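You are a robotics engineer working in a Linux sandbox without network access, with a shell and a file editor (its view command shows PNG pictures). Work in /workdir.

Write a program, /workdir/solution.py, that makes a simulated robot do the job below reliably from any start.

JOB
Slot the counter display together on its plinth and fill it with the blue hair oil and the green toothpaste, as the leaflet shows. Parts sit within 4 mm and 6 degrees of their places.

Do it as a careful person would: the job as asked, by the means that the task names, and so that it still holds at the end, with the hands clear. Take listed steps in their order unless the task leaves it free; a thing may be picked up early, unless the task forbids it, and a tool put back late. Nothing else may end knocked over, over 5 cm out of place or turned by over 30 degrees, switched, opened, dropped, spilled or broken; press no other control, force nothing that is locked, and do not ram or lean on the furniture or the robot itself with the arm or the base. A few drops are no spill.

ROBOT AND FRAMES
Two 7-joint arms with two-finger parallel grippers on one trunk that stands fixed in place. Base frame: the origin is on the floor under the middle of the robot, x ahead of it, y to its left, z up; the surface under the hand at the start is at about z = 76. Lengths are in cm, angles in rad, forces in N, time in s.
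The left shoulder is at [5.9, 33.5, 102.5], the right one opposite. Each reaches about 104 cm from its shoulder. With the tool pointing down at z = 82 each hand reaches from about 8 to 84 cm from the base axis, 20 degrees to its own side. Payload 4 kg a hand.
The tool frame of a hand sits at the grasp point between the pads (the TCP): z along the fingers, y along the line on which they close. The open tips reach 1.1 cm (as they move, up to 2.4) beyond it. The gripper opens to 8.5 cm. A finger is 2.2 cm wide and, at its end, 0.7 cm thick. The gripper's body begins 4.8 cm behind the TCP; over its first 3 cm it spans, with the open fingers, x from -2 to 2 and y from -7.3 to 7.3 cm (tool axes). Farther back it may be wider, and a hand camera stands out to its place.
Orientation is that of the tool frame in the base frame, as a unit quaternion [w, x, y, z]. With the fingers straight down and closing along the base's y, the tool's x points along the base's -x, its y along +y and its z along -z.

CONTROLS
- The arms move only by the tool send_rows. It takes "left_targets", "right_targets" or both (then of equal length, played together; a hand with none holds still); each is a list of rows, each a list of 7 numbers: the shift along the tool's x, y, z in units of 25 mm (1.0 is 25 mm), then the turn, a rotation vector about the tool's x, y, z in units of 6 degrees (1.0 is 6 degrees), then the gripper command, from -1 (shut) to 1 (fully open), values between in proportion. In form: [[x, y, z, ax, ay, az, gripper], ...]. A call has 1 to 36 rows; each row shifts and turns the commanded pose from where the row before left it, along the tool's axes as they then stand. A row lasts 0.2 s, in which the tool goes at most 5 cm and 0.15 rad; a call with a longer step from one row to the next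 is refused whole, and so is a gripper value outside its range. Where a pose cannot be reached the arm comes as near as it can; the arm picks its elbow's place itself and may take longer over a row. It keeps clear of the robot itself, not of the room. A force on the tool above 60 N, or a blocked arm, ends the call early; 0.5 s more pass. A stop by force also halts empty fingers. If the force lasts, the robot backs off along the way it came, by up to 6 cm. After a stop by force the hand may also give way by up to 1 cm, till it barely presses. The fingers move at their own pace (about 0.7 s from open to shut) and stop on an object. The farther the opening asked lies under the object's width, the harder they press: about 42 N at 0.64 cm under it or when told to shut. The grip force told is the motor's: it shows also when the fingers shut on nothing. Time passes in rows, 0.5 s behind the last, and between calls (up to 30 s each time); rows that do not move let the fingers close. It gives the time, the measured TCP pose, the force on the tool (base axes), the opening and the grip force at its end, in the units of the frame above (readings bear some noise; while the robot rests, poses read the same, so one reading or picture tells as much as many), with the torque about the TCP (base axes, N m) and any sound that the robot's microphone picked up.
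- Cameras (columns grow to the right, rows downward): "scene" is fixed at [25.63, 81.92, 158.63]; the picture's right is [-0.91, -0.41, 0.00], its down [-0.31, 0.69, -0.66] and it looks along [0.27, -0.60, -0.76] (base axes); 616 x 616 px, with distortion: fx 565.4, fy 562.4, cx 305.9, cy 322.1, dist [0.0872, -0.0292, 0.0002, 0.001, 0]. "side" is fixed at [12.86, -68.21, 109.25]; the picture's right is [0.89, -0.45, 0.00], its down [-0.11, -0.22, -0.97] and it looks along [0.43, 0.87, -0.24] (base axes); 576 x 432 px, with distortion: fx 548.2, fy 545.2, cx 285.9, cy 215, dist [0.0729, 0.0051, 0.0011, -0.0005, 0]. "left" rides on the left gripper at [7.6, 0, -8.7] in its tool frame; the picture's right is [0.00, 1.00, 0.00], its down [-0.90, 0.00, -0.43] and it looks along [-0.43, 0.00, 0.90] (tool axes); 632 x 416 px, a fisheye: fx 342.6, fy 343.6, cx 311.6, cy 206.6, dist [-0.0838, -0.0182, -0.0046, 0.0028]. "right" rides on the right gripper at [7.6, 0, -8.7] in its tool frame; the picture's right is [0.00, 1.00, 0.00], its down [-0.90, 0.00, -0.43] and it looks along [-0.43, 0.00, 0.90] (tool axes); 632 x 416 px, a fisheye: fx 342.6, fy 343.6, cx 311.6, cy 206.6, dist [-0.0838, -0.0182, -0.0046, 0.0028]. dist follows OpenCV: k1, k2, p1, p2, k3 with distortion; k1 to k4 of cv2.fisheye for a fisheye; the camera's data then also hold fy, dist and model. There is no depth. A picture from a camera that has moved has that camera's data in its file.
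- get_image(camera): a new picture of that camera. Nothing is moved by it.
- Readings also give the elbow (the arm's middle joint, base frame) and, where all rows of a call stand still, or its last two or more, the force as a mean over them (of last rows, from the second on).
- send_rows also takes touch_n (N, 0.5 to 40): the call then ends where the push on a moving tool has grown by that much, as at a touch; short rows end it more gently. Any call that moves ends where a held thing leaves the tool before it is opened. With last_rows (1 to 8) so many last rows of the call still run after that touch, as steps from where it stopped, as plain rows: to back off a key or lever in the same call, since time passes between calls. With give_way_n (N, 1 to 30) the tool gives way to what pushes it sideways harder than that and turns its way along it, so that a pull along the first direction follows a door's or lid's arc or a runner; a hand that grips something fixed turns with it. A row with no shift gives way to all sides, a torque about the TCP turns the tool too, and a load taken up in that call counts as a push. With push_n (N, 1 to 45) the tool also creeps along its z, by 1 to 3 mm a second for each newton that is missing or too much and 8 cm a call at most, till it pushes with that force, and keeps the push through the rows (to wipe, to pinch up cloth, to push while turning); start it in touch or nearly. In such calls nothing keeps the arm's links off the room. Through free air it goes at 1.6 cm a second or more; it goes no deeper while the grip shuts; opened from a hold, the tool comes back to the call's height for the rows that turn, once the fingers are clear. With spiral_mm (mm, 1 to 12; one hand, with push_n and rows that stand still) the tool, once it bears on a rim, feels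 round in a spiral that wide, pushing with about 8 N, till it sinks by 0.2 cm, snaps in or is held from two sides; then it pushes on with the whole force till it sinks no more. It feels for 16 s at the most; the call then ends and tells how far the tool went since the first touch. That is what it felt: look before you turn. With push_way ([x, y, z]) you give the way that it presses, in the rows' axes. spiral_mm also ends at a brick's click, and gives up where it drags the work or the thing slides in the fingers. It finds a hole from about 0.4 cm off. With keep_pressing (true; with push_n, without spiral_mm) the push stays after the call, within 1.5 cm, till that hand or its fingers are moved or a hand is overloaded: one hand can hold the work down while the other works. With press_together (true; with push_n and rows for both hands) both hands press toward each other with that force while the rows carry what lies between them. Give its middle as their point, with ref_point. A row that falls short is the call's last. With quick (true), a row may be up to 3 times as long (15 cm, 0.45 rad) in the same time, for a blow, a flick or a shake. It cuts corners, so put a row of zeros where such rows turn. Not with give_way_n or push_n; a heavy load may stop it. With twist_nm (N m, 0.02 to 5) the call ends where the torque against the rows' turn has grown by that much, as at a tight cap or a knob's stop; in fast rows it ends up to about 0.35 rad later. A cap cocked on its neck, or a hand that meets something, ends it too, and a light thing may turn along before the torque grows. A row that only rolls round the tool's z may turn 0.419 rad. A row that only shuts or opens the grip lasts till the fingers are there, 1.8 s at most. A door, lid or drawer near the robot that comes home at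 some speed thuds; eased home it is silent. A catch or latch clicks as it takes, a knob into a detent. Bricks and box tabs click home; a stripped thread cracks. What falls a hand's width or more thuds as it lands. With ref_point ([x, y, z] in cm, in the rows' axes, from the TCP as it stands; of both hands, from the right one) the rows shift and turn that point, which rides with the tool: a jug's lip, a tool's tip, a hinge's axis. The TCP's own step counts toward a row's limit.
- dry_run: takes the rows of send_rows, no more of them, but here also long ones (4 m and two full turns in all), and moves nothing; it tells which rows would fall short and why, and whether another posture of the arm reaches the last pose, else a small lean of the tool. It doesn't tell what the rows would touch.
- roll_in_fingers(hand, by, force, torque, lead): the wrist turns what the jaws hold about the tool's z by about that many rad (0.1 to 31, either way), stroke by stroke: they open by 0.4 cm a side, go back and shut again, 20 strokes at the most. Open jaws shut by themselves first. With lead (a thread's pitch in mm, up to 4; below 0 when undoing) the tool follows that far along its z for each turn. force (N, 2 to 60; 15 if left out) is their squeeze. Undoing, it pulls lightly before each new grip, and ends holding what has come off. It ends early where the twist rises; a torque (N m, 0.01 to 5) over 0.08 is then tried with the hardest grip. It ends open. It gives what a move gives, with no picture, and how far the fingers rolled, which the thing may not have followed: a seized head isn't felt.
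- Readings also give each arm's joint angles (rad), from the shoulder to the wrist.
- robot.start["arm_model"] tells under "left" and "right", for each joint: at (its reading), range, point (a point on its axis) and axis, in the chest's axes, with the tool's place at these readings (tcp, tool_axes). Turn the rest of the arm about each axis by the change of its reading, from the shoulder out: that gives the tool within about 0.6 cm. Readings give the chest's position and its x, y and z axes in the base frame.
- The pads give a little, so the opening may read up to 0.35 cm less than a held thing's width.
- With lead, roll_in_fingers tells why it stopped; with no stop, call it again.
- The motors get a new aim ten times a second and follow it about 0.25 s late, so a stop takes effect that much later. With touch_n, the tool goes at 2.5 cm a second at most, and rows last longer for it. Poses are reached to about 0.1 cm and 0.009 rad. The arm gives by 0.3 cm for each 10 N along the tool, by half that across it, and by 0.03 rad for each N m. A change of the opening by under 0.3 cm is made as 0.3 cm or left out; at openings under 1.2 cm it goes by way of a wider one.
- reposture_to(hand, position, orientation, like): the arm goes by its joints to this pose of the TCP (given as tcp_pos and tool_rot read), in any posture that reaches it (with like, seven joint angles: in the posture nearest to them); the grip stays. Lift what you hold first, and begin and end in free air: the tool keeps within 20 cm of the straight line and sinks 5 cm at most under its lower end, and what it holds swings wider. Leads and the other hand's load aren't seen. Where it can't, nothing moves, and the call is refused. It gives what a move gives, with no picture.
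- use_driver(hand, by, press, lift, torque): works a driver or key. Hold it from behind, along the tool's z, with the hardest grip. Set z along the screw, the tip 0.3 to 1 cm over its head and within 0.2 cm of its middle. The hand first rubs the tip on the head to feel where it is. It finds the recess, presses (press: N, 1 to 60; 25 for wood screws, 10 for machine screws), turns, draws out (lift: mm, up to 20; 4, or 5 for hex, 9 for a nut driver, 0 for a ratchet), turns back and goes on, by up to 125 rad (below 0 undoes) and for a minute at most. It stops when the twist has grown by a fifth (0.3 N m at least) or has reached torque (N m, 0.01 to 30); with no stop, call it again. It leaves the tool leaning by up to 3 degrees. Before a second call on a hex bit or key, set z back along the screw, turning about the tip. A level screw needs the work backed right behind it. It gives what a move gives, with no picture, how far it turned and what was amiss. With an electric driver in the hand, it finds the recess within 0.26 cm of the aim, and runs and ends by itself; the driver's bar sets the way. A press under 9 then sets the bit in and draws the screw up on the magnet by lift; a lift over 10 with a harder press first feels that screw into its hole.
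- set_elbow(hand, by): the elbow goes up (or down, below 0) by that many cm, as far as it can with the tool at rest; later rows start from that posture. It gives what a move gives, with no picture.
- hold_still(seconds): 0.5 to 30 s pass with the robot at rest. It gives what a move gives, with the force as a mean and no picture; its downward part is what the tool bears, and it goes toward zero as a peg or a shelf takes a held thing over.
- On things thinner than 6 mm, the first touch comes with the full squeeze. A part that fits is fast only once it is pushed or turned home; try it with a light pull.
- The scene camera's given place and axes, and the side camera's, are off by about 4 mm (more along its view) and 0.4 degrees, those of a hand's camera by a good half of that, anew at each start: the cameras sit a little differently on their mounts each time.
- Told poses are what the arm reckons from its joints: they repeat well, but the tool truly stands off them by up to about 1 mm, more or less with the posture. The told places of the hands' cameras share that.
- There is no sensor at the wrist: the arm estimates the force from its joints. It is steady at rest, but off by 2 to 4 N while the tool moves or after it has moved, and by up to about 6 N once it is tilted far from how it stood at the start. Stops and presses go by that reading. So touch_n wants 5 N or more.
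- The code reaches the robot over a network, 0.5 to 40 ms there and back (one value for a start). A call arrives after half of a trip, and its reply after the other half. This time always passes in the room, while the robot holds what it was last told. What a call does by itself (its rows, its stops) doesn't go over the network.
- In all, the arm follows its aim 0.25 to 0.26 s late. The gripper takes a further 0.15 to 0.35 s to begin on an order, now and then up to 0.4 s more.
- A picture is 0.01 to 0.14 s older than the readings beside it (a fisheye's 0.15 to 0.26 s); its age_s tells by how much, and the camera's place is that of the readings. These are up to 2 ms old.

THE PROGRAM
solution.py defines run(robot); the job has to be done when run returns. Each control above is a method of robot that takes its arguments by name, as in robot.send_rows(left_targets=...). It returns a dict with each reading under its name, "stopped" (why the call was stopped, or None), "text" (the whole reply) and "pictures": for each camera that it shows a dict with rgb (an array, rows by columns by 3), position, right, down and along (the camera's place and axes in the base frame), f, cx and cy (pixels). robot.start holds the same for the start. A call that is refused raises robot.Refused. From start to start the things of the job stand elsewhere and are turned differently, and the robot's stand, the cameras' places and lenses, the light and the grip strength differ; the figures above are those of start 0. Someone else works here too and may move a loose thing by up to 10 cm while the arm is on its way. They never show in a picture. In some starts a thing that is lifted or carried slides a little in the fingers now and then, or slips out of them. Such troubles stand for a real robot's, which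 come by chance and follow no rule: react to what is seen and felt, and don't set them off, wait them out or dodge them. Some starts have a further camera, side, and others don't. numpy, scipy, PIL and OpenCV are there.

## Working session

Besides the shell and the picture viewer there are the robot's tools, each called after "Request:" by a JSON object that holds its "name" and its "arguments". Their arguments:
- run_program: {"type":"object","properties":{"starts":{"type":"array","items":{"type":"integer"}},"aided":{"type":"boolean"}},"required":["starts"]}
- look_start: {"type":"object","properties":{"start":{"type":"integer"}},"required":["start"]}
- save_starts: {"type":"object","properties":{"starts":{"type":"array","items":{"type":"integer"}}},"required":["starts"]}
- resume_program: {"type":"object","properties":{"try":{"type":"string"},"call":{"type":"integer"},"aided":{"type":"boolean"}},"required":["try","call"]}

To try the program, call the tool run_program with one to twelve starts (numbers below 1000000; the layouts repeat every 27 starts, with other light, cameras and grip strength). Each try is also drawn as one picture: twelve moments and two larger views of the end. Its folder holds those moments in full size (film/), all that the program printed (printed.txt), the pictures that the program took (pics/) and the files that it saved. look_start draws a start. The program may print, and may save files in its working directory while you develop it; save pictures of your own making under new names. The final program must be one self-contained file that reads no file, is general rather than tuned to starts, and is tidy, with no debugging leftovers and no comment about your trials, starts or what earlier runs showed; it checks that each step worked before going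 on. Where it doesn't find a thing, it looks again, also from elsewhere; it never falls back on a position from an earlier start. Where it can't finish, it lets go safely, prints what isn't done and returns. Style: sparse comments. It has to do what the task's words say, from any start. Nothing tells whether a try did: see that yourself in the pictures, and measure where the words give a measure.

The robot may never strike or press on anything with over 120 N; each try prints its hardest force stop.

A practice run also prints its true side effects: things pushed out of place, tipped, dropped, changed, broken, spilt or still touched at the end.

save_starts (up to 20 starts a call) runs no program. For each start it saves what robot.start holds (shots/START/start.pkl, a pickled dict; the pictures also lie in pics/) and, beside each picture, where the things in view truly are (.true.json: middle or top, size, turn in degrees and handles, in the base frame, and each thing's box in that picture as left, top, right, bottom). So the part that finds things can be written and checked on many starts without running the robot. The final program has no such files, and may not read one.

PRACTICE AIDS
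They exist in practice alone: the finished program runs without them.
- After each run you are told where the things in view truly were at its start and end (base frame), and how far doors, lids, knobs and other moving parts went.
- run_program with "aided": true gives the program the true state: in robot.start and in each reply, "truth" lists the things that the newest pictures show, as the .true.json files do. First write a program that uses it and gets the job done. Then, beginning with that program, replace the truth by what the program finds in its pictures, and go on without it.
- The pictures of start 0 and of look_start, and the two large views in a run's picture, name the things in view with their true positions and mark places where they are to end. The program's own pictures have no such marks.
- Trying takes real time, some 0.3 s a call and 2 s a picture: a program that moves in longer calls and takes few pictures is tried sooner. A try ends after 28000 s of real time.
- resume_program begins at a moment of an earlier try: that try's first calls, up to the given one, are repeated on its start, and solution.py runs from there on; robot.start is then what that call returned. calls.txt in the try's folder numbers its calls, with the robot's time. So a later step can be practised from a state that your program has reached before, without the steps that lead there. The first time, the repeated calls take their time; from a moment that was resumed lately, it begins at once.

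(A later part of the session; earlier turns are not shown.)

```bash
cd /workdir && cat src/h_job.py | head -520
```

```text
# ---------------------------------------------------------------- getting about and looking

Hold = namedtuple("Hold", "hand thing grasp")
PARKED = {"left": pose((43, 55, 111), aimed(0.95)), "right": pose((45, -51, 111), aimed(-0.85))}


def view_pose(target, yaw, tilt, distance):
    R = aimed(yaw * DEG, tilt * DEG)
    return pose(target - R @ (LENS + distance * np.array([-0.28, 0, 0.96])), R)


class Worker:
    def __init__(self, robot):
        self.robot, self.arms, self.table, self.hold = robot, Arms(robot), Table(), None
        self.fixed = [name for name in robot.start["pictures"] if name not in HANDS]
        self.mounts = {name: Unknown(np.eye(4), np.repeat([0.25, 0.005], 3)) for name in HANDS}
        self.mounts.update({name: Unknown(np.eye(4), [0.5, 0.5, 1, 0.009, 0.009, 0.009]) for name in self.fixed})

    def carry(self):
        if self.hold:
            hand, thing, grasp = self.hold
            thing.T = self.arms.tool(hand) @ inv(grasp.T)
            if not self.arms.holds(hand):
                self.hold = None
                self.arms.jaw[hand] = grasp.open
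                self.arms.line(hand, shifted(self.arms.aim[hand], 6 * Z), 1.0)
                raise Trouble(f"the {thing.name} slipped out of the fingers", thing)

    def route(self, hand, goal):
        """A way to the goal that keeps the hand and its load clear of everything, and that the arm can follow."""
        arms, without = self.arms, []
        start = arms.aim[hand]
        points = np.vstack([hand_points(width) for width in {round(arms.width(hand), 1), round(max(arms.width(hand), arms.jaw[hand]), 1)}])
        if self.hold and self.hold.hand == hand:
            points, without = np.vstack([points, apply(inv(self.hold.grasp.T), self.hold.thing.shape.hull)]), [self.hold.thing]
        obstacles = self.table.obstacles(*without, also=arm_boxes(arms.now, other_hand(hand)))
        ends = [(T[:3, 3], obstacles.gap(apply(T, points))) for T in (start, goal)]
        if ends[1][1] < 0 or strain(hand, goal) > 1.12:
            return None

        def clear(T, least=-np.inf):
            wanted = min(2.5, *(gap - 0.3 + 0.15 * max(np.linalg.norm(T[:2, 3] - p[:2]) - 0.5, 0) for p, gap in ends))
            return obstacles.gap(apply(eased(hand, T), points), 2.6) >= max(wanted, least)

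        turn = turn_between(hand, start, arms.wound(hand), goal)
        top = max(start[2, 3], goal[2, 3])
        for turn in (turn, turn - np.copysign(2 * np.pi, turn)):
            refused = 0
            for z in (0, *(top + np.array([0, 3, 6, 9, 13, 17, 22, 28]))):
                a, b = (shifted(T, max(z - T[2, 3], 0) * Z) for T in (start, goal))
                if (refused < 2 and all(clear(T, 0.8) for T in [a, *glide(a, b, turn, 1.5)])
                        and all(map(clear, glide(start, a, step=1.5) + glide(b, goal, step=1.5)))):
                    marks = [eased(hand, T) for T in glide(start, a, step=2) + glide(a, b, turn) + glide(b, goal, step=2)]
                    poses = [T for A, B in zip([start, *marks], [*marks, goal]) for T in glide(A, B, step=3.1, angle=0.135)]
                    if arms.reaches(hand, poses):
                        return poses
                    refused += 1
        return None

    def travel(self, hand, goal):
        poses = self.route(hand, goal)
        stopped = self.arms.follow(hand, poses) if poses else "no clear way"
        note("travel", hand, goal[:3, 3], stopped) if stopped else None
        self.carry()
        if poses and (self.arms.now["stopped"] or self.arms.presses(hand)):
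            self.arms.line(hand, shifted(self.arms.tool(hand), 5 * Z), 1.0)
            raise Trouble(f"something is in the way of the {hand} hand", self.table.plinth)
        return not stopped

    def park(self, hand):
        arms, goal = self.arms, PARKED[hand]
        there = apart(arms.tool(hand), goal)[0] < 2 or self.travel(hand, goal)
        if arms.twisted(hand) and (there or self.travel(hand, eased(hand, shifted(arms.aim[hand], (118 - arms.aim[hand][2, 3]) * Z)))):
            arms.untwist(hand, goal)
            self.carry()

    def views(self, *cameras):
        self.arms.rest()
        self.carry()
        return [View(name, self.robot.get_image(camera=name)["pictures"][name], self.mounts[name], self.arms.now) for name in cameras]

    def open_wide(self, hand, goal):
        """Goes there with the fingers out of the camera's way, if there is room for that."""
        if self.arms.twisted(hand):
            self.park(hand)
        for self.arms.jaw[hand] in (8.5, self.arms.jaw[hand], 2.5):
            if self.travel(hand, goal):
                return True
        self.arms.jaw[hand] = self.arms.width(hand)
        return False

    def view_from(self, hand, T):
        return self.views(hand) if self.open_wide(hand, T) else []

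    def viewpoints(self, hands, target, tilts, distances):
        obstacles = self.table.obstacles()
        for hand, yaw, tilt, distance in itertools.product(hands, range(-180, 180, 15), tilts, distances):
            T = view_pose(target, yaw, tilt, distance)
            if strain(hand, T) < 0.7 and elbow_ahead(hand, T) > 0.05 and T[0, 3] > 24 and obstacles.gap(apply(T, hand_points(8.5)), 3.1) > 3:
                yield hand, T, apply(T, LENS)

    def view_from_best(self, options):
        for _, hand, T in sorted(options, key=lambda option: -option[0])[:30:2]:
            self.park(other_hand(hand))
            if self.open_wide(hand, T):
                return self.views(hand)
        return []

    def look_at(self, target, views):
        """One more view of the target, from where little hides it and it has not been seen yet."""
        sights = [unit(target - view.T[:3, 3]) for view in views if view.close_to(target)]
        obstacles, marks, options = self.table.obstacles(), target + lattice([box(-4, 4, -4, 4, 0, 2)], 2), []
        for hand, T, eye in self.viewpoints(HANDS, target, (-12, 5, 20), (31,)):
            fresh = min([0.7] + [np.linalg.norm(unit(target - eye) - sight) for sight in sights])
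            effort = abs(wind(hand, T) - self.arms.wound(hand)) + apart(self.arms.aim[hand], T)[0] / 25
            options.append((fresh * (1.2 - obstacles.hide(eye, marks).mean()) - 0.03 * effort, hand, T))
        return self.view_from_best(options)

    def surround(self, target, views, count):
        for _ in range(count - sum(view.close_to(target) for view in views)):
            views += self.look_at(target, views)

    def watch(self, way=0 * Z):
        """Sets the free hand's camera to see the held part from its side, after it has gone that way; gives the cameras to use."""
        worker, thing, _ = self.hold
        boxes, middle = arm_boxes(self.arms.now, worker), thing.middle + way
        arm, others = Boxes(boxes + moved(pose(way), boxes)), self.table.obstacles(thing)
        marks, options = apply(thing.T, thing.shape.hull) + way, []
        for hand, T, eye in self.viewpoints([other_hand(worker)], middle, (20, 35), (28, 36, 46)):
            shown = 1 - (arm.hide(eye, marks) | others.hide(eye, marks)).mean()
            across = abs(unit(middle - eye) @ self.arms.tool(worker)[:3, 1])
            if arm.gap(apply(T, hand_points(8.5)), 8) > 7:
                options.append((shown * min(across, 0.65) * 50 / (np.linalg.norm(middle - eye) + 20), hand, T))
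        for worth, hand, T in sorted(options, key=lambda option: -option[0])[:8]:
            if self.travel(hand, T):
                note("watch", worth)
                return [hand] + self.fixed * int(worth < 0.25)
        return self.fixed

    def survey(self):
        table, start = self.table, self.robot.start
        views, missing = [View(name, picture, self.mounts[name], start) for name, picture in start["pictures"].items()], table.kits
        for x, y, yaw, tilt in ((33, 0, 0, 0.2), (50, 8, 0.5, 0), (42, -8, 1.2, 0)):
            views += self.view_from("right", pose((x + 8, -16 - y, 110), aimed(-yaw, tilt)))
            views += self.view_from("left", pose((x, 38 + y, 110), aimed(yaw + 0.1, tilt)))
            missing = [kit for kit in missing if not table.find_kit(kit, views)]
            if not missing:
                break
        else:
            raise Trouble("could not find the " + " or the ".join(kit.name for kit in missing))
        table.find_clutter(views)
        if table.plinth.T[:3, 1] @ [1, 0.5, 0] < 0:
            table.kits[0].put(table.plinth.T @ HALF_TURN)
        for hand, kit, side in (("right", table.kits[1], -1), ("left", table.kits[0], 1)):
            for yaw, tilt, distance in ((0, 15, 27), (90, -5, 33), (180, -20, 25), (270, 0, 30)):
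                views += self.view_from(hand, view_pose(kit.stand.T[:3, 3] + 2 * Z, side * yaw, tilt, distance))
            self.park(hand)
        table.calibrate(views, self.mounts.values())
        table.find_clutter(views)

    def orient(self, carton, before, views):
        """Tells which way round a carton lies: as before if it has hardly turned, or else by its print."""
        carton.T = min(lookalikes(carton.T), key=lambda T: apart(before, T)[1])
        if apart(before, carton.T)[1] < 25 * DEG and carton.T[2, 2] > 0.9:
            return
        obstacles = self.table.obstacles(carton)
        for face in sorted(lookalikes(carton.T)[:4], key=lambda T: T[2, 1]):
            if self.table.read_print(carton, views):
                break
            marks = apply(face, [(0, -1.2, z) for z in (2, 4, 7, 9)])
            options = [(facing(face, eye) * (not obstacles.hide(eye, marks).any()), hand, T)
                       for hand, T, eye in self.viewpoints(HANDS, carton.middle, (-12, 5, 20, 35), (22, 28))]
            views += self.view_from_best([option for option in options if option[0] > 0.02])
        self.table.read_print(carton, views)
        self.table.trial(carton, carton.T, views)

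    def still_in_kit(self, thing, views):
        table, kit = self.table, self.table.homes[thing][0]
        if thing not in kit.members:
            return False
        self.surround(thing.middle, views, 3)
        if not table.confirm(kit.things, views, NUDGED, cameras=sags(views)):
            if not (table.find_kit(kit, views) and table.confirm(kit.things, views, NUDGED, cameras=sags(views))):
                return False
        if not table.confirm([thing], views, SEATED):
            return False
        table.enter(thing)
        return True

    def locate(self, thing, views):
        """Looks for a part from side after side, first close to where it was."""
        if self.still_in_kit(thing, views):
            return
        table, before, near = self.table, thing.T, thing.middle
        target = np.r_[near[:2], TABLE + 3]
        elsewhere = sorted((np.array([x, y, TABLE + 6]) for x in (42, 62) for y in (-25, 0, 25, 50)), key=lambda p: np.linalg.norm(p - near))
        thing.T, looks = None, 0
        table.enter(thing)
        while elsewhere and looks < 6:
            views += self.look_at(target, views)
            self.surround(target, views, 2)
            scan = Scan(views, table.scene + table.clutter)
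            target = scan.spot(thing.shape.colour, near)
            note("spot", target)
            if target is None:
                target = elsewhere.pop(0)
                continue
            looks += 1
            if looks > 1 and table.find_loose(thing, scan, target) > 0.76 - 0.04 * looks:
                if thing.shape is CARTON:
                    self.orient(thing, before, views)
                thing.T = rested(thing.shape, thing.T)
                return table.enter(thing)
            thing.T = None
        thing.T = before
        raise Trouble(f"could not find the {thing.name}", thing)

    def review(self, views):
        """Checks the display and each part in it."""
        table = self.table
        self.surround(table.plinth.middle + 4 * Z, views, 3)
        if not (table.confirm(table.display, views, NUDGED, cameras=sags(views)) or table.find_display(views)):
            raise Trouble("could not find the display", table.plinth)
        for thing in list(table.placed)[::-1]:
            loaded = any(thing in table.bearers(other.shape) for other in table.placed)
            if not (loaded or table.confirm([thing], views, SEATED) and table.sits(thing, table.placed[thing])):
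                self.locate(thing, views)


# ---------------------------------------------------------------- the job

# a part's spread between the pads, along the tool's axes and about its x and y
FIRM, SLID = (0.06, 0.07, 0.05, 0.012, 0.015), (0.4, 0.08, 0.4, 0.015, 0.08)


def feelers(shape):
    """For each attempt, the shifts along and across the display and the twists with which a part feels its way in."""
    def around(*steps):
        return [0 * X] + [sign * step for step in steps for sign in (1, -1)]

    if shape is CARTON:           # it swings in the light grip at each touch, and has to be measured again
        return [[aside] for aside in [0 * X] + around(0.16 * X, 0.16 * Y)]
    if shape in (YELLOW, RED):
        return 4 * [around(0.1 * X, 0.2 * X, 0.3 * X)]
    return 2 * [around(0.16 * X, 0.16 * Y), around(*[7 * DEG * Z] * (shape is BOTTLE), 0.2 * (X + Y), 0.2 * (X - Y))]


class Job(Worker):
    passes = 0

    def plans(self, thing):
        """Ways to take a part, each with a way to set it; then those after which the other hand has to take over."""
        table, grasps = self.table, GRASPS[thing.shape]
        slots, direct = table.free_slots(thing.shape), picks(table, thing, [grasp for grasp in grasps if grasp.seats])
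        for slot in slots:
            goals = puts(table, thing, slot, dict.fromkeys(pick.grasp for pick in direct))
            yield [(pick.cost + put.cost + 0.15 * abs(wind(pick.hand, pick.T) - wind(pick.hand, put.T)), pick, put)
                   for pick in direct for put in goals if pick[1:3] == put[1:3]]
        goals = puts(table, thing, slots[0], grasps)
        for ways in (partial(picks, grasps=grasps), leaning_picks):
            yield [(pick.cost + 2 * relay, pick, None) for pick in ways(table, thing)[:50]
                   for relay, _ in itertools.islice(takers(pick.hand, pick.grasp, goals), 1)]

    def choose(self, things, vary):
        table = self.table
        side = 1 if things[0].shape is PANEL else -1
        for thing in sorted(things, key=lambda thing: (thing in table.homes[thing][0].members, side * thing.T[1, 3])):
            for plans in self.plans(thing):
                for cost, pick, put in sorted(plans, key=lambda plan: plan[0] + vary * table.rng.random())[:8]:
                    hand, above = pick.hand, shifted(pick.T, 5.5 * upward(pick.T))
                    self.park(other_hand(hand))
                    onward = [pick.T, above]
                    if put:
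                        over = shifted(put.T, (DEPTH[thing.shape] + 3) * Z)
                        onward += glide(above, over, turn_between(hand, above, wind(hand, above), over), 8, 0.4) + [put.T]
                    self.arms.jaw[hand] = pick.grasp.open
                    there = self.route(hand, above)
                    note("plan", thing.name, hand, put and put.slot, cost, pick.grasp.contact, pick.grasp.T[:3, 2], wind(hand, pick.T) / DEG, bool(there))
                    if there and self.arms.reaches(hand, there[::-6][::-1] + onward):
                        return thing, pick
        self.drag(things[0])
        raise Trouble(f"no arm can bring the {things[0].name} to its place", things[0])

    def drag(self, thing):
        arms = self.arms
        for (_, hand, _, T, *_), shift in drags(self.table, thing):
            self.park(other_hand(hand))
            arms.grip(hand, 0)
            if self.travel(hand, shifted(T, 3 * Z)):
                arms.line(hand, shifted(T, -0.5 * Z), 0.3, touch_n=6)
                start = arms.aim[hand]
                arms.follow(hand, [start] * 7 + glide(start, shifted(start, shift), step=0.6), push_n=8, push_way=(-T[2, :3]).tolist())
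                note("dragged", hand, shift, arms.force(hand), arms.now["stopped"])
                arms.line(hand, shifted(arms.tool(hand), 5 * Z), 1.0)
                thing.T = shifted(thing.T, shift)
                return

    def take(self, hand, thing, grasp, way):
        """Closes a hand on a part, coming from that way; gives the grasp as it turned out."""
        arms, T = self.arms, thing.T @ grasp.T
        arms.grip(hand, grasp.open)
        stopped = (arms.line(hand, shifted(T, 4 * way)) or arms.line(hand, T, 0.5, touch_n=10)
                   or arms.trim(hand, T, np.zeros((1, 3)), 0.08))
        note("before grip", stopped, offset(T, arms.tool(hand)), thing=thing)
        if not stopped or apart(arms.tool(hand), T)[0] < 0.35:
            arms.grip(hand, grasp.shut)
            arms.rest()
            note("gripped", arms.width(hand), arms.now[hand + "_grasp_force"], arms.force(hand), thing=thing)
            if arms.holds(hand) and -0.37 < arms.width(hand) - grasp.width < 0.3:
                return grasp.at(grasp.T @ nudge(offset(T, arms.tool(hand)) * [1, 0, 1, 0, 1, 0]))
            arms.grip(hand, grasp.open)
        arms.line(hand, shifted(T, 5.5 * way), 1.0)
        raise Trouble(f"the fingers did not get hold of the {thing.name}", None if self.hold else thing)

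    def fetch(self, things, vary):
        table, arms = self.table, self.arms
        thing, (_, hand, grasp, T, _, turn) = self.choose(things, vary)
        if not self.open_wide(hand, shifted(T, 5.5 * upward(T))):
            raise Trouble(f"the {hand} hand did not get to the {thing.name}", thing)
        views, kit = self.views(hand), table.homes[thing][0]
        at_home = thing in kit.members
        if not (table.confirm(kit.things if at_home else [thing], views, [0.3, 0.3, 0.05, 0.002, 0.002, 0.015 if at_home else 0.05], pose(thing.middle))
                and table.confirm([thing], views, SEATED, pose(thing.middle))):
            raise Trouble(f"the {thing.name} is not where it was", thing)
        out = 0 * Z if at_home else way_out(table, thing)
        note("way out", out, rotvec(turn)[2] / DEG) if not at_home else None
        thing.T = thing.T @ turn
        self.hold = Hold(hand, thing, self.take(hand, thing, grasp, upward(T)))
        kit.members.pop(thing, None)
        start, free = arms.aim[hand], shifted(arms.aim[hand], out)
        stopped = arms.follow(hand, glide(start, free, step=0.7) + glide(free, shifted(free, 4 * Z), step=0.7), touch_n=20)
        self.carry()
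        if stopped and apart(arms.tool(hand), free)[0] < 3.2:
            arms.line(hand, start, 0.7)
            self.release()
            raise Trouble(f"could not lift the {thing.name}", thing)

    def release(self):
        (hand, _, grasp), self.hold = self.hold, None
        self.arms.grip(hand, grasp.loose)
        self.arms.line(hand, shifted(self.arms.aim[hand], 5.5 * upward(self.arms.aim[hand])), 0.8)

    def measure_load(self, views):
        """Finds the part in the fingers, where it may have slid; false if it is not seen there."""
        hand, thing, grasp = self.hold
        tool, before, hinge = self.arms.tool(hand), thing.T, grasp.hinge @ grasp.T[:3, :3]
        pads = tool @ pose((0, 0, tip(grasp.width) - 1.2), rot(np.arctan2(hinge[0], hinge[2]) * Y))

        def fit(spread, favour, x=0, z=0, angle=0, twist=0):
            slid = pads @ nudge(np.array([x, 0, z, 0, angle, 0]))
            thing.T = slid @ inv(pads) @ before @ pose(rotation=rot(twist * Z))
            load = self.table.fit([thing], views, np.r_[spread, 1.5 * spread[4] if hinge.any() else 0.012], slid)
            backing = (load.backing[::2].mean() + load.backing[::2].min()) / 2
            return backing * (1 if favour else ramp(load.shown, 0, 60)) - 0.3 * self.table.overlap(thing) + favour, thing.T

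        fits = [fit(FIRM, 0.13), fit(SLID, 0.1)]
        if max(worth for worth, _ in fits) < 0.86:
            fits += [fit(SLID, 0, *start) for start in itertools.product((-0.8, 0.8), (-1.2, 0, 1.2, 2.4), np.arange(-36, 37, 12) * DEG)]
            fits += [fit(SLID, 0.05, twist=twist * DEG) for twist in range(-30, 31, 5) if thing.shape in (CARTON, BOTTLE)]
        best, thing.T = max(fits, key=lambda fit: fit[0])
        note("load", offset(pads, thing.T @ inv(before) @ pads), [w for w, _ in fits[:2]], [max(w for w, _ in fits[2:])] if fits[2:] else "", thing=thing, views=views)
        if best > 0.6:
            self.hold = Hold(hand, thing, grasp.at(inv(thing.T) @ tool))
        self.carry()
        return best > 0.6

    def inspect(self, cameras):
        """Measures the display and the held part, as the working hand sees them."""
        table, (hand, thing, _) = self.table, self.hold
        views = self.views(hand, *cameras)
        for sag in sags(views[1:]):
            sag.spread = sag.spread * 2
        if not table.confirm(table.display, views, NUDGED, cameras=sags(views[1:])):
            if not table.find_display(views + self.views(*set(self.fixed) - set(cameras))):
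                raise Trouble("the display is not where it was", table.plinth)
        if not self.measure_load(views):
            raise Trouble(f"lost sight of the {thing.name} in the fingers", thing)
        bearers = [Body([b], [0.06, 0.06, 0.02, 0.002, 0.01 if b.shape is PANEL else 0.002, 0.006]) for b in table.bearers(thing.shape)]
        if bearers:
            settle(bearers, views, table.scene)
            note("bearers", [(offset(b.expected, b.T), b.support) for b in bearers])

    def lower(self, top, bottom):
        """Takes the held part from over its seat down till it touches; gives its height there."""
        arms, (hand, thing, grasp) = self.arms, self.hold
        foot = apply(inv(grasp.T), [thing.shape.lo, thing.shape.hi * [1, 1, 0]])
        arms.line(hand, top, 0.5)
        arms.trim(hand, top, foot)
        self.carry()
        near = shifted(bottom, 0.35 * Z)
        way = near[:3, 3] - top[:3, 3]
        start, drop = arms.aim[hand], -way[2]
        steps = [d for d in np.r_[np.arange(0.12, 1, 0.12), np.arange(1.1, drop, 0.3)] if d < drop] + [drop]
        if not arms.follow(hand, [shifted(start, way * d / drop) for d in steps], touch_n=7):
            if drop > 3:
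                arms.trim(hand, near, foot)
            if not arms.presses(hand):
                arms.line(hand, shifted(arms.aim[hand], -2 * Z), 0.1, touch_n=6)
        self.carry()
        return arms.tool(hand)[2, 3] - bottom[2, 3]

    def insert(self, slot, flip):
        table, arms = self.table, self.arms
        hand, thing, _ = self.hold
        shape, depth = thing.shape, DEPTH[thing.shape]

        def tool_at(height, x=0, y=0, twist=0):
            return table.seat(shape, slot) @ pose((x, y, height), rot(twist * Z)) @ flip @ self.hold.grasp.T

        def feel_in(asides):
            height, play = depth, np.r_[table.play(shape, slot), 0]
            for aside in asides:
                height = self.lower(tool_at(height + 0.4, *aside), tool_at(0, *(0.6 * aside + play)))
                note("down", aside, height, arms.force(hand), thing=thing)
                if height < max(0.4, (depth - 1) / 2):
                    if shape in (CARTON, BOTTLE):      # the touch tells their height better than the pictures do
                        self.hold = Hold(hand, thing, self.hold.grasp.at(shifted(self.hold.grasp.T, height * Z)))
                    self.inspect(cameras)
                    note("seated?", offset(table.seat(shape, slot) @ flip, thing.T))
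                    return table.sits(thing, slot, 1.15)
            return False

        forward = -{YELLOW: 1.8, RED: 1.0}.get(shape, 0)
        obstacles, planned = table.obstacles(thing), tool_at(0)
        hull = apply(table.seat(shape, slot), shape.hull + forward * Y)
        heights = sorted(depth + np.array([3, 4.5, 6.5, 8.5]), key=lambda h: -obstacles.gap(hull + h * Z, 1.95))
        if not any(self.travel(hand, tool_at(height, y=forward)) for height in heights):
            raise Trouble(f"the {hand} hand did not get to the display", thing)
        cameras = self.watch(tool_at(depth + 0.7)[:3, 3] - arms.aim[hand][:3, 3])
        for asides in feelers(shape):
            self.inspect(cameras)
            distance, angle = apart(planned, tool_at(0))
            if distance > 1.2 or angle > 5 * DEG:
                return
            level = tool_at(depth + 0.7)
            over = shifted(level, max(arms.aim[hand][2, 3] - level[2, 3] - 1.5, 0) * Z)
            touched = arms.follow(hand, glide(arms.aim[hand], over, step=0.5) + glide(over, level, step=0.5), touch_n=10)
            self.carry()
            note("entry", touched, thing=thing)
            if not touched:
                self.inspect(cameras)
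                if feel_in(asides):
                    return self.leave(slot, cameras)
            arms.line(hand, shifted(arms.aim[hand], max(level[2, 3] - arms.aim[hand][2, 3] + 1, 1.5) * Z), 0.5)
        raise Trouble(f"the {thing.name} does not go in", thing)

    def leave(self, slot, cameras):
        table = self.table
        hand, thing, _ = self.hold
        self.release()
        thing.T = pose((*thing.T[:2, 3], table.seat(thing.shape, slot)[2, 3]), rot(heading(thing.T[:3, 0]) * Z))
        table.placed[thing] = slot
        if not (table.confirm([thing], self.views(hand, *cameras), [0.07, 0.07, 0.02, 0.003, 0.005, 0.008]) and table.sits(thing, slot)):
            raise Trouble(f"the {thing.name} did not stay in its place", thing)
        note("PLACED", thing.name, slot, thing=thing)

    def hand_over(self, goals):
        table, arms = self.table, self.arms
        giver, thing, grasp = self.hold
        hand, obstacles = other_hand(giver), table.obstacles(thing)
        for _, taker in itertools.islice(takers(giver, grasp, goals), 8):
            options = []
            for T in meetings(table, giver, grasp, taker):
                poses = {giver: T @ grasp.T, hand: T @ taker.T @ pose(-6 * Z)}
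                points = np.vstack([apply(T, thing.shape.hull), *(apply(P, hand_points(8.5)) for P in poses.values())])
                if all(P[2, 2] < -0.3 and strain(h, P) < 0.7 for h, P in poses.items()) and obstacles.gap(points) > 3:
                    options.append((len(options) / 10 + sum(3 * ramp(abs(wind(h, P) - 165 * DEG), 150 * DEG, 180 * DEG) for h, P in poses.items()), poses))
            for _, poses in sorted(options, key=lambda option: option[0])[:3]:
                self.park(hand)
                note("meet", hand, taker.contact, taker.T[:3, 2], taker.seats, poses[giver][:3, 3], poses[giver][:3, 2], poses[hand][:3, 2])
                if not (self.travel(giver, poses[giver]) and self.open_wide(hand, poses[hand])):
                    continue
                views = self.views(hand, giver, *self.fixed)
                if not self.measure_load(views):
                    raise Trouble(f"lost sight of the {thing.name} in the fingers", thing)
                table.confirm([thing], views, np.repeat([0.1, 0.01], 3), pose(thing.middle), sags(views[1:]))
                T = thing.T @ taker.T
                distance, angle = apart(poses[hand] @ pose(6 * Z), T)
                if distance > 1.5 or angle > 8 * DEG or distance > 0.5 and not self.hold.grasp.leaves_room(taker):
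                    return self.park(hand)
                if arms.reaches(hand, glide(arms.aim[hand], T)):
                    self.hold = Hold(hand, thing, self.take(hand, thing, taker, -T[:3, 2]))
                    arms.grip(giver, grasp.open)
                    arms.line(giver, arms.aim[giver] @ pose(-7 * Z), 1.0)
                    return self.park(giver)
        raise Trouble(f"the hands cannot pass the {thing.name} on", thing)

    def deliver(self):
        """Sets the held part into the display, or passes it to the other hand if this grasp cannot."""
        table, arms = self.table, self.arms
        hand, thing, grasp = self.hold
        slots = table.free_slots(thing.shape)
        for slot in slots:
            for put in sorted(puts(table, thing, slot, [grasp], 0.2), key=lambda put: put.cost + 0.15 * abs(wind(hand, put.T) - arms.wound(hand))):
                over = shifted(put.T, (DEPTH[thing.shape] + 3) * Z)
                way = glide(arms.aim[hand], over, turn_between(hand, arms.aim[hand], arms.wound(hand), over))
                if put.hand == hand and arms.reaches(hand, way + [put.T]):
                    return self.insert(slot, put.flip)
        self.hand_over(puts(table, thing, slots[0], GRASPS[thing.shape]))

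    def set_down(self):
        """Puts the held part back into its stand, or else flat on the freest spot of the table."""
        table, arms = self.table, self.arms
        self.measure_load(self.views(self.hold.hand, *self.watch()))
        hand, thing, grasp = self.hold
        shape, (kit, place) = thing.shape, table.homes[thing]
        flat = levelled(shape, pose(rotation=rot(-lean_and_yaw(arms.aim[hand])[0]) @ thing.T[:3, :3]) @ pose(-shape.middle))
        hull, obstacles = apply(flat, shape.hull), table.obstacles(thing)
        spots = table.rng.dirichlet([0.5] * len(table.kits), 200) @ [k.stand.T[:3, 3] for k in table.kits] - hull[:, 2].min() * Z
        goals = [kit.stand.T @ place @ flip for flip in flips(shape) if grasp.seats]
        goals += [shifted(flat, spot) for spot in sorted(spots, key=lambda spot: -obstacles.gap(hull + spot + 3 * Z))[:30:3]]
        self.park(other_hand(hand))
        any(self.travel(hand, shifted(goal @ grasp.T, 5 * Z)) for goal in goals)
        height = apply(thing.T, shape.hull)[:, 2].min() - TABLE
        arms.line(hand, shifted(arms.aim[hand], -(height + 0.3) * Z), 0.25, touch_n=6)
        self.carry()
        self.release()
```

```bash
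cd /workdir && sed -n 520,600p src/h_job.py && cat src/f_table.py
```

```text
    def recover(self, thing):
        table = self.table
        doubts = [thing]
        if self.hold:
            doubts.append(self.hold.thing)
            self.set_down()
        for hand in HANDS:
            self.park(hand)
        views = self.views(*self.fixed)
        for thing in set(doubts) - {table.plinth}:
            self.locate(thing, views)
        self.review(views)

    def step(self, vary):
        for hand in filter(self.arms.twisted, HANDS):
            self.park(hand)
        if not self.hold:
            self.passes = 0
            return self.fetch(self.table.next_step(), vary)
        self.passes += 1
        if self.passes > 7:
            raise Trouble(f"could not bring the {self.hold.thing.name} to its place", self.hold.thing)
        self.deliver()

    def work(self):
        table, doubt, last, spent = self.table, None, None, np.zeros(len(self.table.parts) + 1)
        self.survey()
        while spent.max() < 36:
            spent[len(table.placed)] += 1
            try:
                if doubt:
                    self.recover(doubt)
                    doubt = None
                elif table.next_step():
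                    self.step(0.1 * max(spent[len(table.placed)] - 8, 0))
                else:
                    self.recover(table.plinth)
                    if not table.next_step():
                        return
            except (Trouble, ValueError, self.robot.Refused) as trouble:
                note("TROUBLE", trouble)
                spent[len(table.placed)] += 2
                doubt = getattr(trouble, "thing", None) or doubt or (table.plinth if str(trouble) == last else None)
                last = str(trouble)
        raise Trouble("too many setbacks")

    def finish(self):
        steps = [self.set_down] * bool(self.hold) + [partial(self.park, hand) for hand in HANDS]
        for step in steps:
            try:
                step()
            except (Trouble, self.robot.Refused) as trouble:
                print(trouble)


def run(robot):
    job = Job(robot)
    try:
        job.work()
    except Exception as trouble:
        note("STOP", trouble)
        missing = [thing.name for thing in job.table.parts if thing not in job.table.placed]
        print(f"Stopped: {trouble}. Not in place: {', '.join(missing) or 'nothing'}.")
    job.finish()


# ---------------------------------------------------------------- what is where

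SUNK = PLINTH_TOP - GROOVE_FLOOR
# how far a part goes down from its first touch to its seat
DEPTH = {PANEL: SUNK, YELLOW: TAB, RED: TAB, HEADER: 16.5 - FORK[1] + NOTCH,
         CARTON: YELLOW_TAB[1] + 0.5 - SUNK, BOTTLE: RED_TAB[1] + 0.5 - SUNK}
ROW = {PANEL: 0, YELLOW: YELLOW_TAB[0], CARTON: YELLOW_TAB[0], RED: RED_TAB[0], BOTTLE: RED_TAB[0], HEADER: FORK[0]}
HALF_TURN = pose(rotation=rot(np.pi * Z))
# how far a pose may be off, along and about its axes
NUDGED = (0.25, 0.25, 0.06, 0.002, 0.002, 0.013)
SEATED = (0.1, 0.1, 0.04, 0.01, 0.01, 0.012)


def sags(views):
    return [view.sag for view in views]


def flips(shape):
    return [np.eye(4)] + [HALF_TURN] * (shape is not PANEL)


def turned(shape, T, vector):
    return T @ pose(shape.middle, rot(vector)) @ pose(-shape.middle)


def lookalikes(T):
    """The poses in which a carton has much the same outline."""
    return [turned(CARTON, turned(CARTON, T, end * X), quarter * np.pi / 2 * Z) for end in (0, np.pi) for quarter in range(4)]


def levelled(shape, T):
    """The pose turned about the part's middle till its most upright axis is plumb."""
    up = max((*np.eye(3), *-np.eye(3)), key=lambda axis: T[2, :3] @ axis)
    return turned(shape, T, unit(np.cross(up, T[2, :3])) * np.arccos(min(T[2, :3] @ up, 1)))


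def rested(shape, T):
    """The pose of a part that lies nearly flat on the table or the plinth, made exactly so."""
    flat = levelled(shape, T)
    for level in (TABLE, TABLE + PLINTH_TOP):
        flat = shifted(flat, (level - apply(flat, shape.points)[:, 2].min()) * Z)
        heights = apply(flat, shape.points)[:, 2]
        if np.ptp(heights) < 2.3 and np.abs(heights - apply(T, shape.points)[:, 2]).max() < 0.42:
            return flat
    return shifted(T, max(TABLE - apply(T, shape.points)[:, 2].min(), 0) * Z)


def facing(T, eye):
    """How large a carton's front looks from the eye."""
    way = eye - apply(T, CARTON.middle - Y)
    return -way @ T[:3, 1] / (way @ way)


class Kit:
    """Things that stand together, with their stand."""

    def __init__(self, name, members, *stand):
        self.name, self.stand, self.members = name, Thing(name, Bulk(*stand)), dict(members)

    def put(self, T):
        self.stand.T = T
        for thing, place in self.members.items():
            thing.T = None if T is None else T @ place

    @property
    def things(self):
        return [self.stand, *self.members]


class Table:
    def __init__(self):
        self.rng = np.random.default_rng(0)
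        self.plinth, self.header = Thing("plinth", PLINTH), Thing("header card", HEADER)
        self.yellow, self.red = Thing("yellow shelf", YELLOW), Thing("red shelf", RED)
        self.panels = [Thing("side panel", PANEL) for _ in range(2)]
        self.cartons = [Thing("toothpaste carton", CARTON) for _ in range(5)]
        self.bottles = [Thing("hair oil bottle", BOTTLE) for _ in range(5)]
        self.steps = [self.panels, [self.yellow], [self.red], self.cartons, self.bottles, [self.header]]
        self.parts = [thing for step in self.steps for thing in step]
        self.kits = [
            Kit("plinth", [(self.plinth, pose())]),
            Kit("shelves", [(self.red, pose((0, -3.8, 1.6))), (self.yellow, pose((0, 3.8, 1.6)))],
                box(-9.6, -8.6, -6.3, 6.3, 0, 1.5), box(8.6, 9.6, -6.3, 6.3, 0, 1.5), box(-9, 9, -0.8, 0.8, 0, 0.5)),
            Kit("side panels", [(panel, pose((x, 0, 0.6))) for panel, x in zip(self.panels, (-4, 4))],
                box(-7.5, 7.5, -7.2, 7.2, 0, 2.2)),
            Kit("goods", [(thing, pose((4.8 * (i - 2), y, 0.6))) for row, y in ((self.bottles, -3), (self.cartons, 3))
                          for i, thing in enumerate(row)], box(-12.2, 12.2, -5.4, 5.4, 0, 3.4)),
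            Kit("header card", [(self.header, pose((0, 0, 0.5)))], box(-6, 6, -2.5, 2.5, 0, 2))]
        self.homes = {thing: (kit, place) for kit in self.kits for thing, place in kit.members.items()}
        self.scene = [self.plinth, *self.parts, *(kit.stand for kit in self.kits)]
        self.clutter = []
        self.placed = {}          # thing: its slot in the display

    @property
    def display(self):
        return [self.plinth, *self.placed]

    @property
    def area(self):
        """The corners of the stretch of table that the stands cover."""
        points = lattice([b for thing in (self.plinth, *(kit.stand for kit in self.kits)) for b in thing.boxes()], 30)
        return np.array([points.min(0), points.max(0)])[:, :2]

    def next_step(self):
        return next(filter(None, ([thing for thing in step if thing not in self.placed] for step in self.steps)), [])

    def obstacles(self, *without, also=()):
        boxes = [b for thing in self.scene + self.clutter if thing not in without for b in thing.boxes()]
        return Boxes([*boxes, *also, box(10, 120, -90, 110, TABLE - 20, TABLE)])

    def bearers(self, shape):
        return {PANEL: [], CARTON: [self.yellow], BOTTLE: [self.red]}.get(shape, self.panels)

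    def seat(self, shape, slot):
        """Where a part belongs, going by the parts that carry it as they were last seen."""
        if shape is PANEL:
            return self.plinth.T @ pose((slot * SPAN, 0, GROOVE_FLOOR))
        if shape in (CARTON, BOTTLE):
            shelf, = self.bearers(shape)
            along = shelf.T[:3, 0] * np.sign(shelf.T[:3, 0] @ self.plinth.T[:3, 0])
            x, y, z = apply(shelf.T, 0.5 * Z) + slot * PITCH * along
            return pose((x, y, z - DEPTH[shape]), rot(heading(along) * Z))
        z = {YELLOW: YELLOW_TAB[1], RED: RED_TAB[1], HEADER: FORK[1] - NOTCH}[shape]
        a, b = (apply(panel.T, (0, ROW[shape], z + DEPTH[shape])) for panel in sorted(self.panels, key=self.placed.get))
        return pose((a + b) / 2 - DEPTH[shape] * Z, rot(heading(b - a) * Z))

    def play(self, shape, slot):
        """How far a part can be moved in its seat toward its exact place on the plinth."""
        exact = np.array([slot * (SPAN if shape is PANEL else PITCH), ROW[shape]])
        return np.clip(0.7 * (exact - offset(self.plinth.T, self.seat(shape, slot))[:2]), -0.13, 0.13)

    def free_slots(self, shape):
        """The side panels are set from the right, the goods from the left."""
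        taken = [slot for thing, slot in self.placed.items() if thing.shape is shape]
        slots = set({PANEL: (-1, 1), CARTON: range(-2, 3), BOTTLE: range(-2, 3)}.get(shape, [0])) - set(taken)
        if any(bearer not in self.placed for bearer in self.bearers(shape)):
            return []
        return sorted(slots, key=lambda slot: np.linalg.norm(self.seat(shape, slot)[:3, 3] - shoulder("right")), reverse=shape is not PANEL)

    def sits(self, thing, slot, slack=1.0):
        shape = thing.shape
        limits = np.array({PANEL: (0.35, 2 * DEG), CARTON: (0.45, 5 * DEG), BOTTLE: (0.45, 5 * DEG)}.get(shape, (0.4, 3 * DEG)))
        middle = pose(shape.middle)
        return any((apart(self.seat(shape, slot) @ flip @ middle, thing.T @ middle) < slack * limits).all() for flip in flips(shape))

    def enter(self, thing):
        """Notes whether a part is in the display, in its stand or loose."""
        kit, place = self.homes[thing]
        self.placed.pop(thing, None)
        kit.members.pop(thing, None)
        if thing.T is not None:
            self.placed.update((thing, slot) for slot in self.free_slots(thing.shape) if self.sits(thing, slot))
            if np.linalg.norm(thing.middle - apply(kit.stand.T @ place, thing.shape.middle)) < 0.4:
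                kit.members[thing] = inv(kit.stand.T) @ thing.T

    def fit(self, things, views, spread, frame=None, cameras=()):
        body = Body(things, spread, frame)
        body.grope(views, self.scene, self.rng)
        settle([body], views, self.scene, cameras)
        return body

    def confirm(self, things, views, spread, frame=None, cameras=()):
        """Corrects the things' poses by the views; false if these show that they are not there."""
        for scale in (1, 3):
            body = self.fit(things, views, np.multiply(spread, scale), frame, cameras)
            note("confirm", things[0].name, len(things), offset(body.expected, body.T), body.support, body.shown)
            if body.support >= 0.55:
                return True
            body.put(body.expected)
        return body.shown < 12

    def find_kit(self, kit, views):
        """Looks for a kit on the whole table at first, and later round its last place."""
        before, best = kit.stand.T, None
        hull = np.vstack([apply(place, thing.shape.hull) for thing, place in kit.members.items()]) * [1, 1, 0]
        middle, turn = pose(hull.mean(0)), min(1.2 / np.ptp(hull, axis=0).max(), 0.25)
        kit.put(None)
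        for score, T in Scan(views, [self.plinth, *self.parts]).search([(t.shape, place) for t, place in kit.members.items()], 4, before):
            if best and (score < 0.8 * best[2] or best[0] > 0.7):
                break
            fits = []
            for view in views:
                kit.put(T)
                fits.append(self.fit(kit.things, [view], [0.6, 0.6, 0.2, 0.005, 0.005, turn], T @ middle))
            fits = sorted((body for body in fits if body.shown > 30), key=lambda body: -body.support)
            if len(fits) > 1 and (not best or fits[1].support + score > best[0] + best[2]):
                mean = np.mean([offset(body.expected, body.T) for body in fits[:2]], 0)
                best = fits[1].support, T @ middle @ nudge(mean * [1, 1, 0, 0, 0, 1]) @ inv(middle), score
        note("kit", kit.name, best and (best[0], best[2]))
        found = bool(best) and best[0] > 0.55
        kit.put(best[1] if found else before)
        return found

    def find_display(self, views):
        kit = Kit("display", [(thing, inv(self.plinth.T) @ thing.T) for thing in self.display])
        kit.put(self.plinth.T)
        return self.find_kit(kit, views) and self.confirm(self.display, views, [0.3, 0.3, 0.06, 0.002, 0.002, 0.02])

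    def find_clutter(self, views):
        self.clutter, scan = [], Scan(views, [self.plinth, *self.parts])
        for name, (bulk, patches) in CLUTTER.items():
            beside = self.clutter[0].T if self.clutter and name == "spray bottle" else None
            (score, T), = scan.search([(patch, pose()) for patch in patches], 1, beside, 22)
            note("clutter", name, score, T[:2, 3], heading(T[:3, 0]) / DEG)
            if score > 0.1:
                self.clutter.append(Thing(name, bulk, T))

    def calibrate(self, views, mounts):
        """Finds how the cameras sit on their mounts, from the same things seen from many sides."""
        bodies = [Body(kit.things, [1, 1, 0.08, 0.001, 0.001, 0.1]) for kit in self.kits]
        matches = []
        for kit, body in zip(self.kits[:2], bodies):
            for view in views:
                alone = self.fit(kit.things, [view], [0.6, 0.6, 0.3, 0.005, 0.005, 0.02])
                if alone.shown > 60 and alone.support > 0.6:
                    for thing, line in alone.outlines([view], self.scene, 4):
                        line.match(1.0)
                        matches.append((body, thing, line))
                alone.put(alone.expected)
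        cameras = [*mounts, *(view.sag for view in views if view.name in HANDS)]
        for scale in (10, 4, 2):
            adjust(matches, bodies + cameras, scale)
        for kit, body in zip(self.kits[2:], bodies[2:]):
            body.put(self.fit(kit.things, views, [0.5, 0.5, 0.05, 0.001, 0.001, 0.03]).T)
        settle(bodies, views, self.scene, cameras)
        note("calibrated", len(matches), [b.support for b in bodies])

    def overlap(self, thing):
        """From 0 where a part is clear of the table and the other parts, to 1 where it would be deep in them."""
        hollow = [kit.stand for kit in self.kits] + [self.plinth] * (thing.shape is PANEL)
        solid = self.obstacles(thing, *self.clutter, *hollow)
        return ramp(-solid.gap(apply(thing.T, thing.shape.hull), 1), 0.3, 1)

    def trial(self, thing, T, views):
        """Fits a part from a rough pose; gives how well the pictures bear it out there, and the pose."""
        shape, thing.T = thing.shape, T
        spread = [0.5, 0.5, 0.5, *np.minimum(1.0 / np.hypot(*(np.roll(shape.hi - shape.lo, k) for k in (1, 2))), 0.25)]
        body = self.fit([thing], views, spread, T @ pose(shape.middle), sags(views))
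        for view in views:
            view.sag.T = view.sag.expected
        return ((body.support + body.backing.mean()) / 2 - 0.3 * self.overlap(thing)) * ramp(body.shown, 20, 60), thing.T

    def find_loose(self, thing, scan, spot):
        """Fits a part that may lie any way round at a spot; gives how well the pictures bear that out."""
        shape, views = thing.shape, scan.views
        places = [self.seat(shape, slot) for slot in self.free_slots(shape)]
        places += [kit.stand.T @ place for other, (kit, place) in self.homes.items() if other.shape is shape]
        fits = [self.trial(thing, T, views) for T in places if np.linalg.norm(apply(T, shape.hull) - spot, axis=1).min() < 2.5]
        rolls = {CARTON: range(0, 90, 30), BOTTLE: range(0, 180, 45)}.get(shape, [0])
        pivot = pose({BOTTLE: 4.3 * Z}.get(shape, shape.middle))
        for by_edges in (False, True):
            found = scan.tumble(shape, spot, self.rng, by_edges)
            guesses = [T @ pivot @ pose(rotation=rot(end * X) @ rot(roll * DEG * Z)) @ inv(pivot) for score, T in found[:3]
                       for roll in rolls for end in (0, np.pi)[:1 + (shape in (BOTTLE, HEADER))] if score > 0.8 * found[0][0]]
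            fits = sorted(fits + [self.trial(thing, T, views) for T in guesses], key=lambda fit: -fit[0])
            fits += [self.trial(thing, T @ pose(shift * shape.axis), views) for _, T in fits[:2] for shift in (-2.6, -1.3, 0, 1.3, 2.6)]
            support, thing.T = max(fits, key=lambda fit: fit[0])
            if support > 0.82:
                break
        if shape in (YELLOW, RED) and thing.T[2, 2] < 0:
            thing.T = turned(shape, thing.T, np.pi * X)
        note("loose", spot, [s for s, _ in found[:3]], sorted([s for s, _ in fits])[:-4:-1], thing=thing, views=views, fits=fits)
        return support

    def read_print(self, carton, views):
        """Turns a carton's pose the right way round, by the lines of print on its faces; true if they leave no doubt."""
        z, x = np.mgrid[1.3:9.71:0.05, -0.7:0.71:0.05]
        wide = (abs(z - 5.45) < 1.9) * ((abs(x + 0.23) < 0.25) + 0.8 * (abs(x - 0.4) < 0.13))
        narrow = (abs(z - 5.55) < 3.25) * (abs(z - 7.15) > 0.25) * (abs(x) < 0.25)
        inks = [ndimage.gaussian_filter(np.float32(ink), 1.3)[3:-3, 3:-3] for ink in (wide, narrow)]
        poses, others, votes = lookalikes(carton.T), self.obstacles(carton, *self.clutter), 0.03 * np.eye(8)[0]
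        for (k, T), view in itertools.product(enumerate(poses), views):
            size = view.focal[0] * facing(T, view.T[:3, 3])
            if size > 6:
                uv, seen = view.sees(apply(T, np.dstack([x, 0 * x - 1, z])), others)
                face = np.log(sample(view.image, uv).mean(2) + 5)
                face -= np.linspace(face[:15].mean(0), face[-15:].mean(0), len(face))
                for quarter, ink in enumerate(inks):
                    likeness = cv2.matchTemplate(face, ink, cv2.TM_CCOEFF_NORMED).max()
                    votes[k // 4 * 4 + (k + quarter) % 2] += max(likeness, 0.3) * ramp(size, 5, 10) * (seen.mean() > 0.9)
        second, best = np.argsort(votes)[-2:]
        carton.T = poses[votes.argmax()]
        note("print", votes[[0, 1, 4, 5]], thing=carton)
        return votes[best] - votes[second] > 0.12
```

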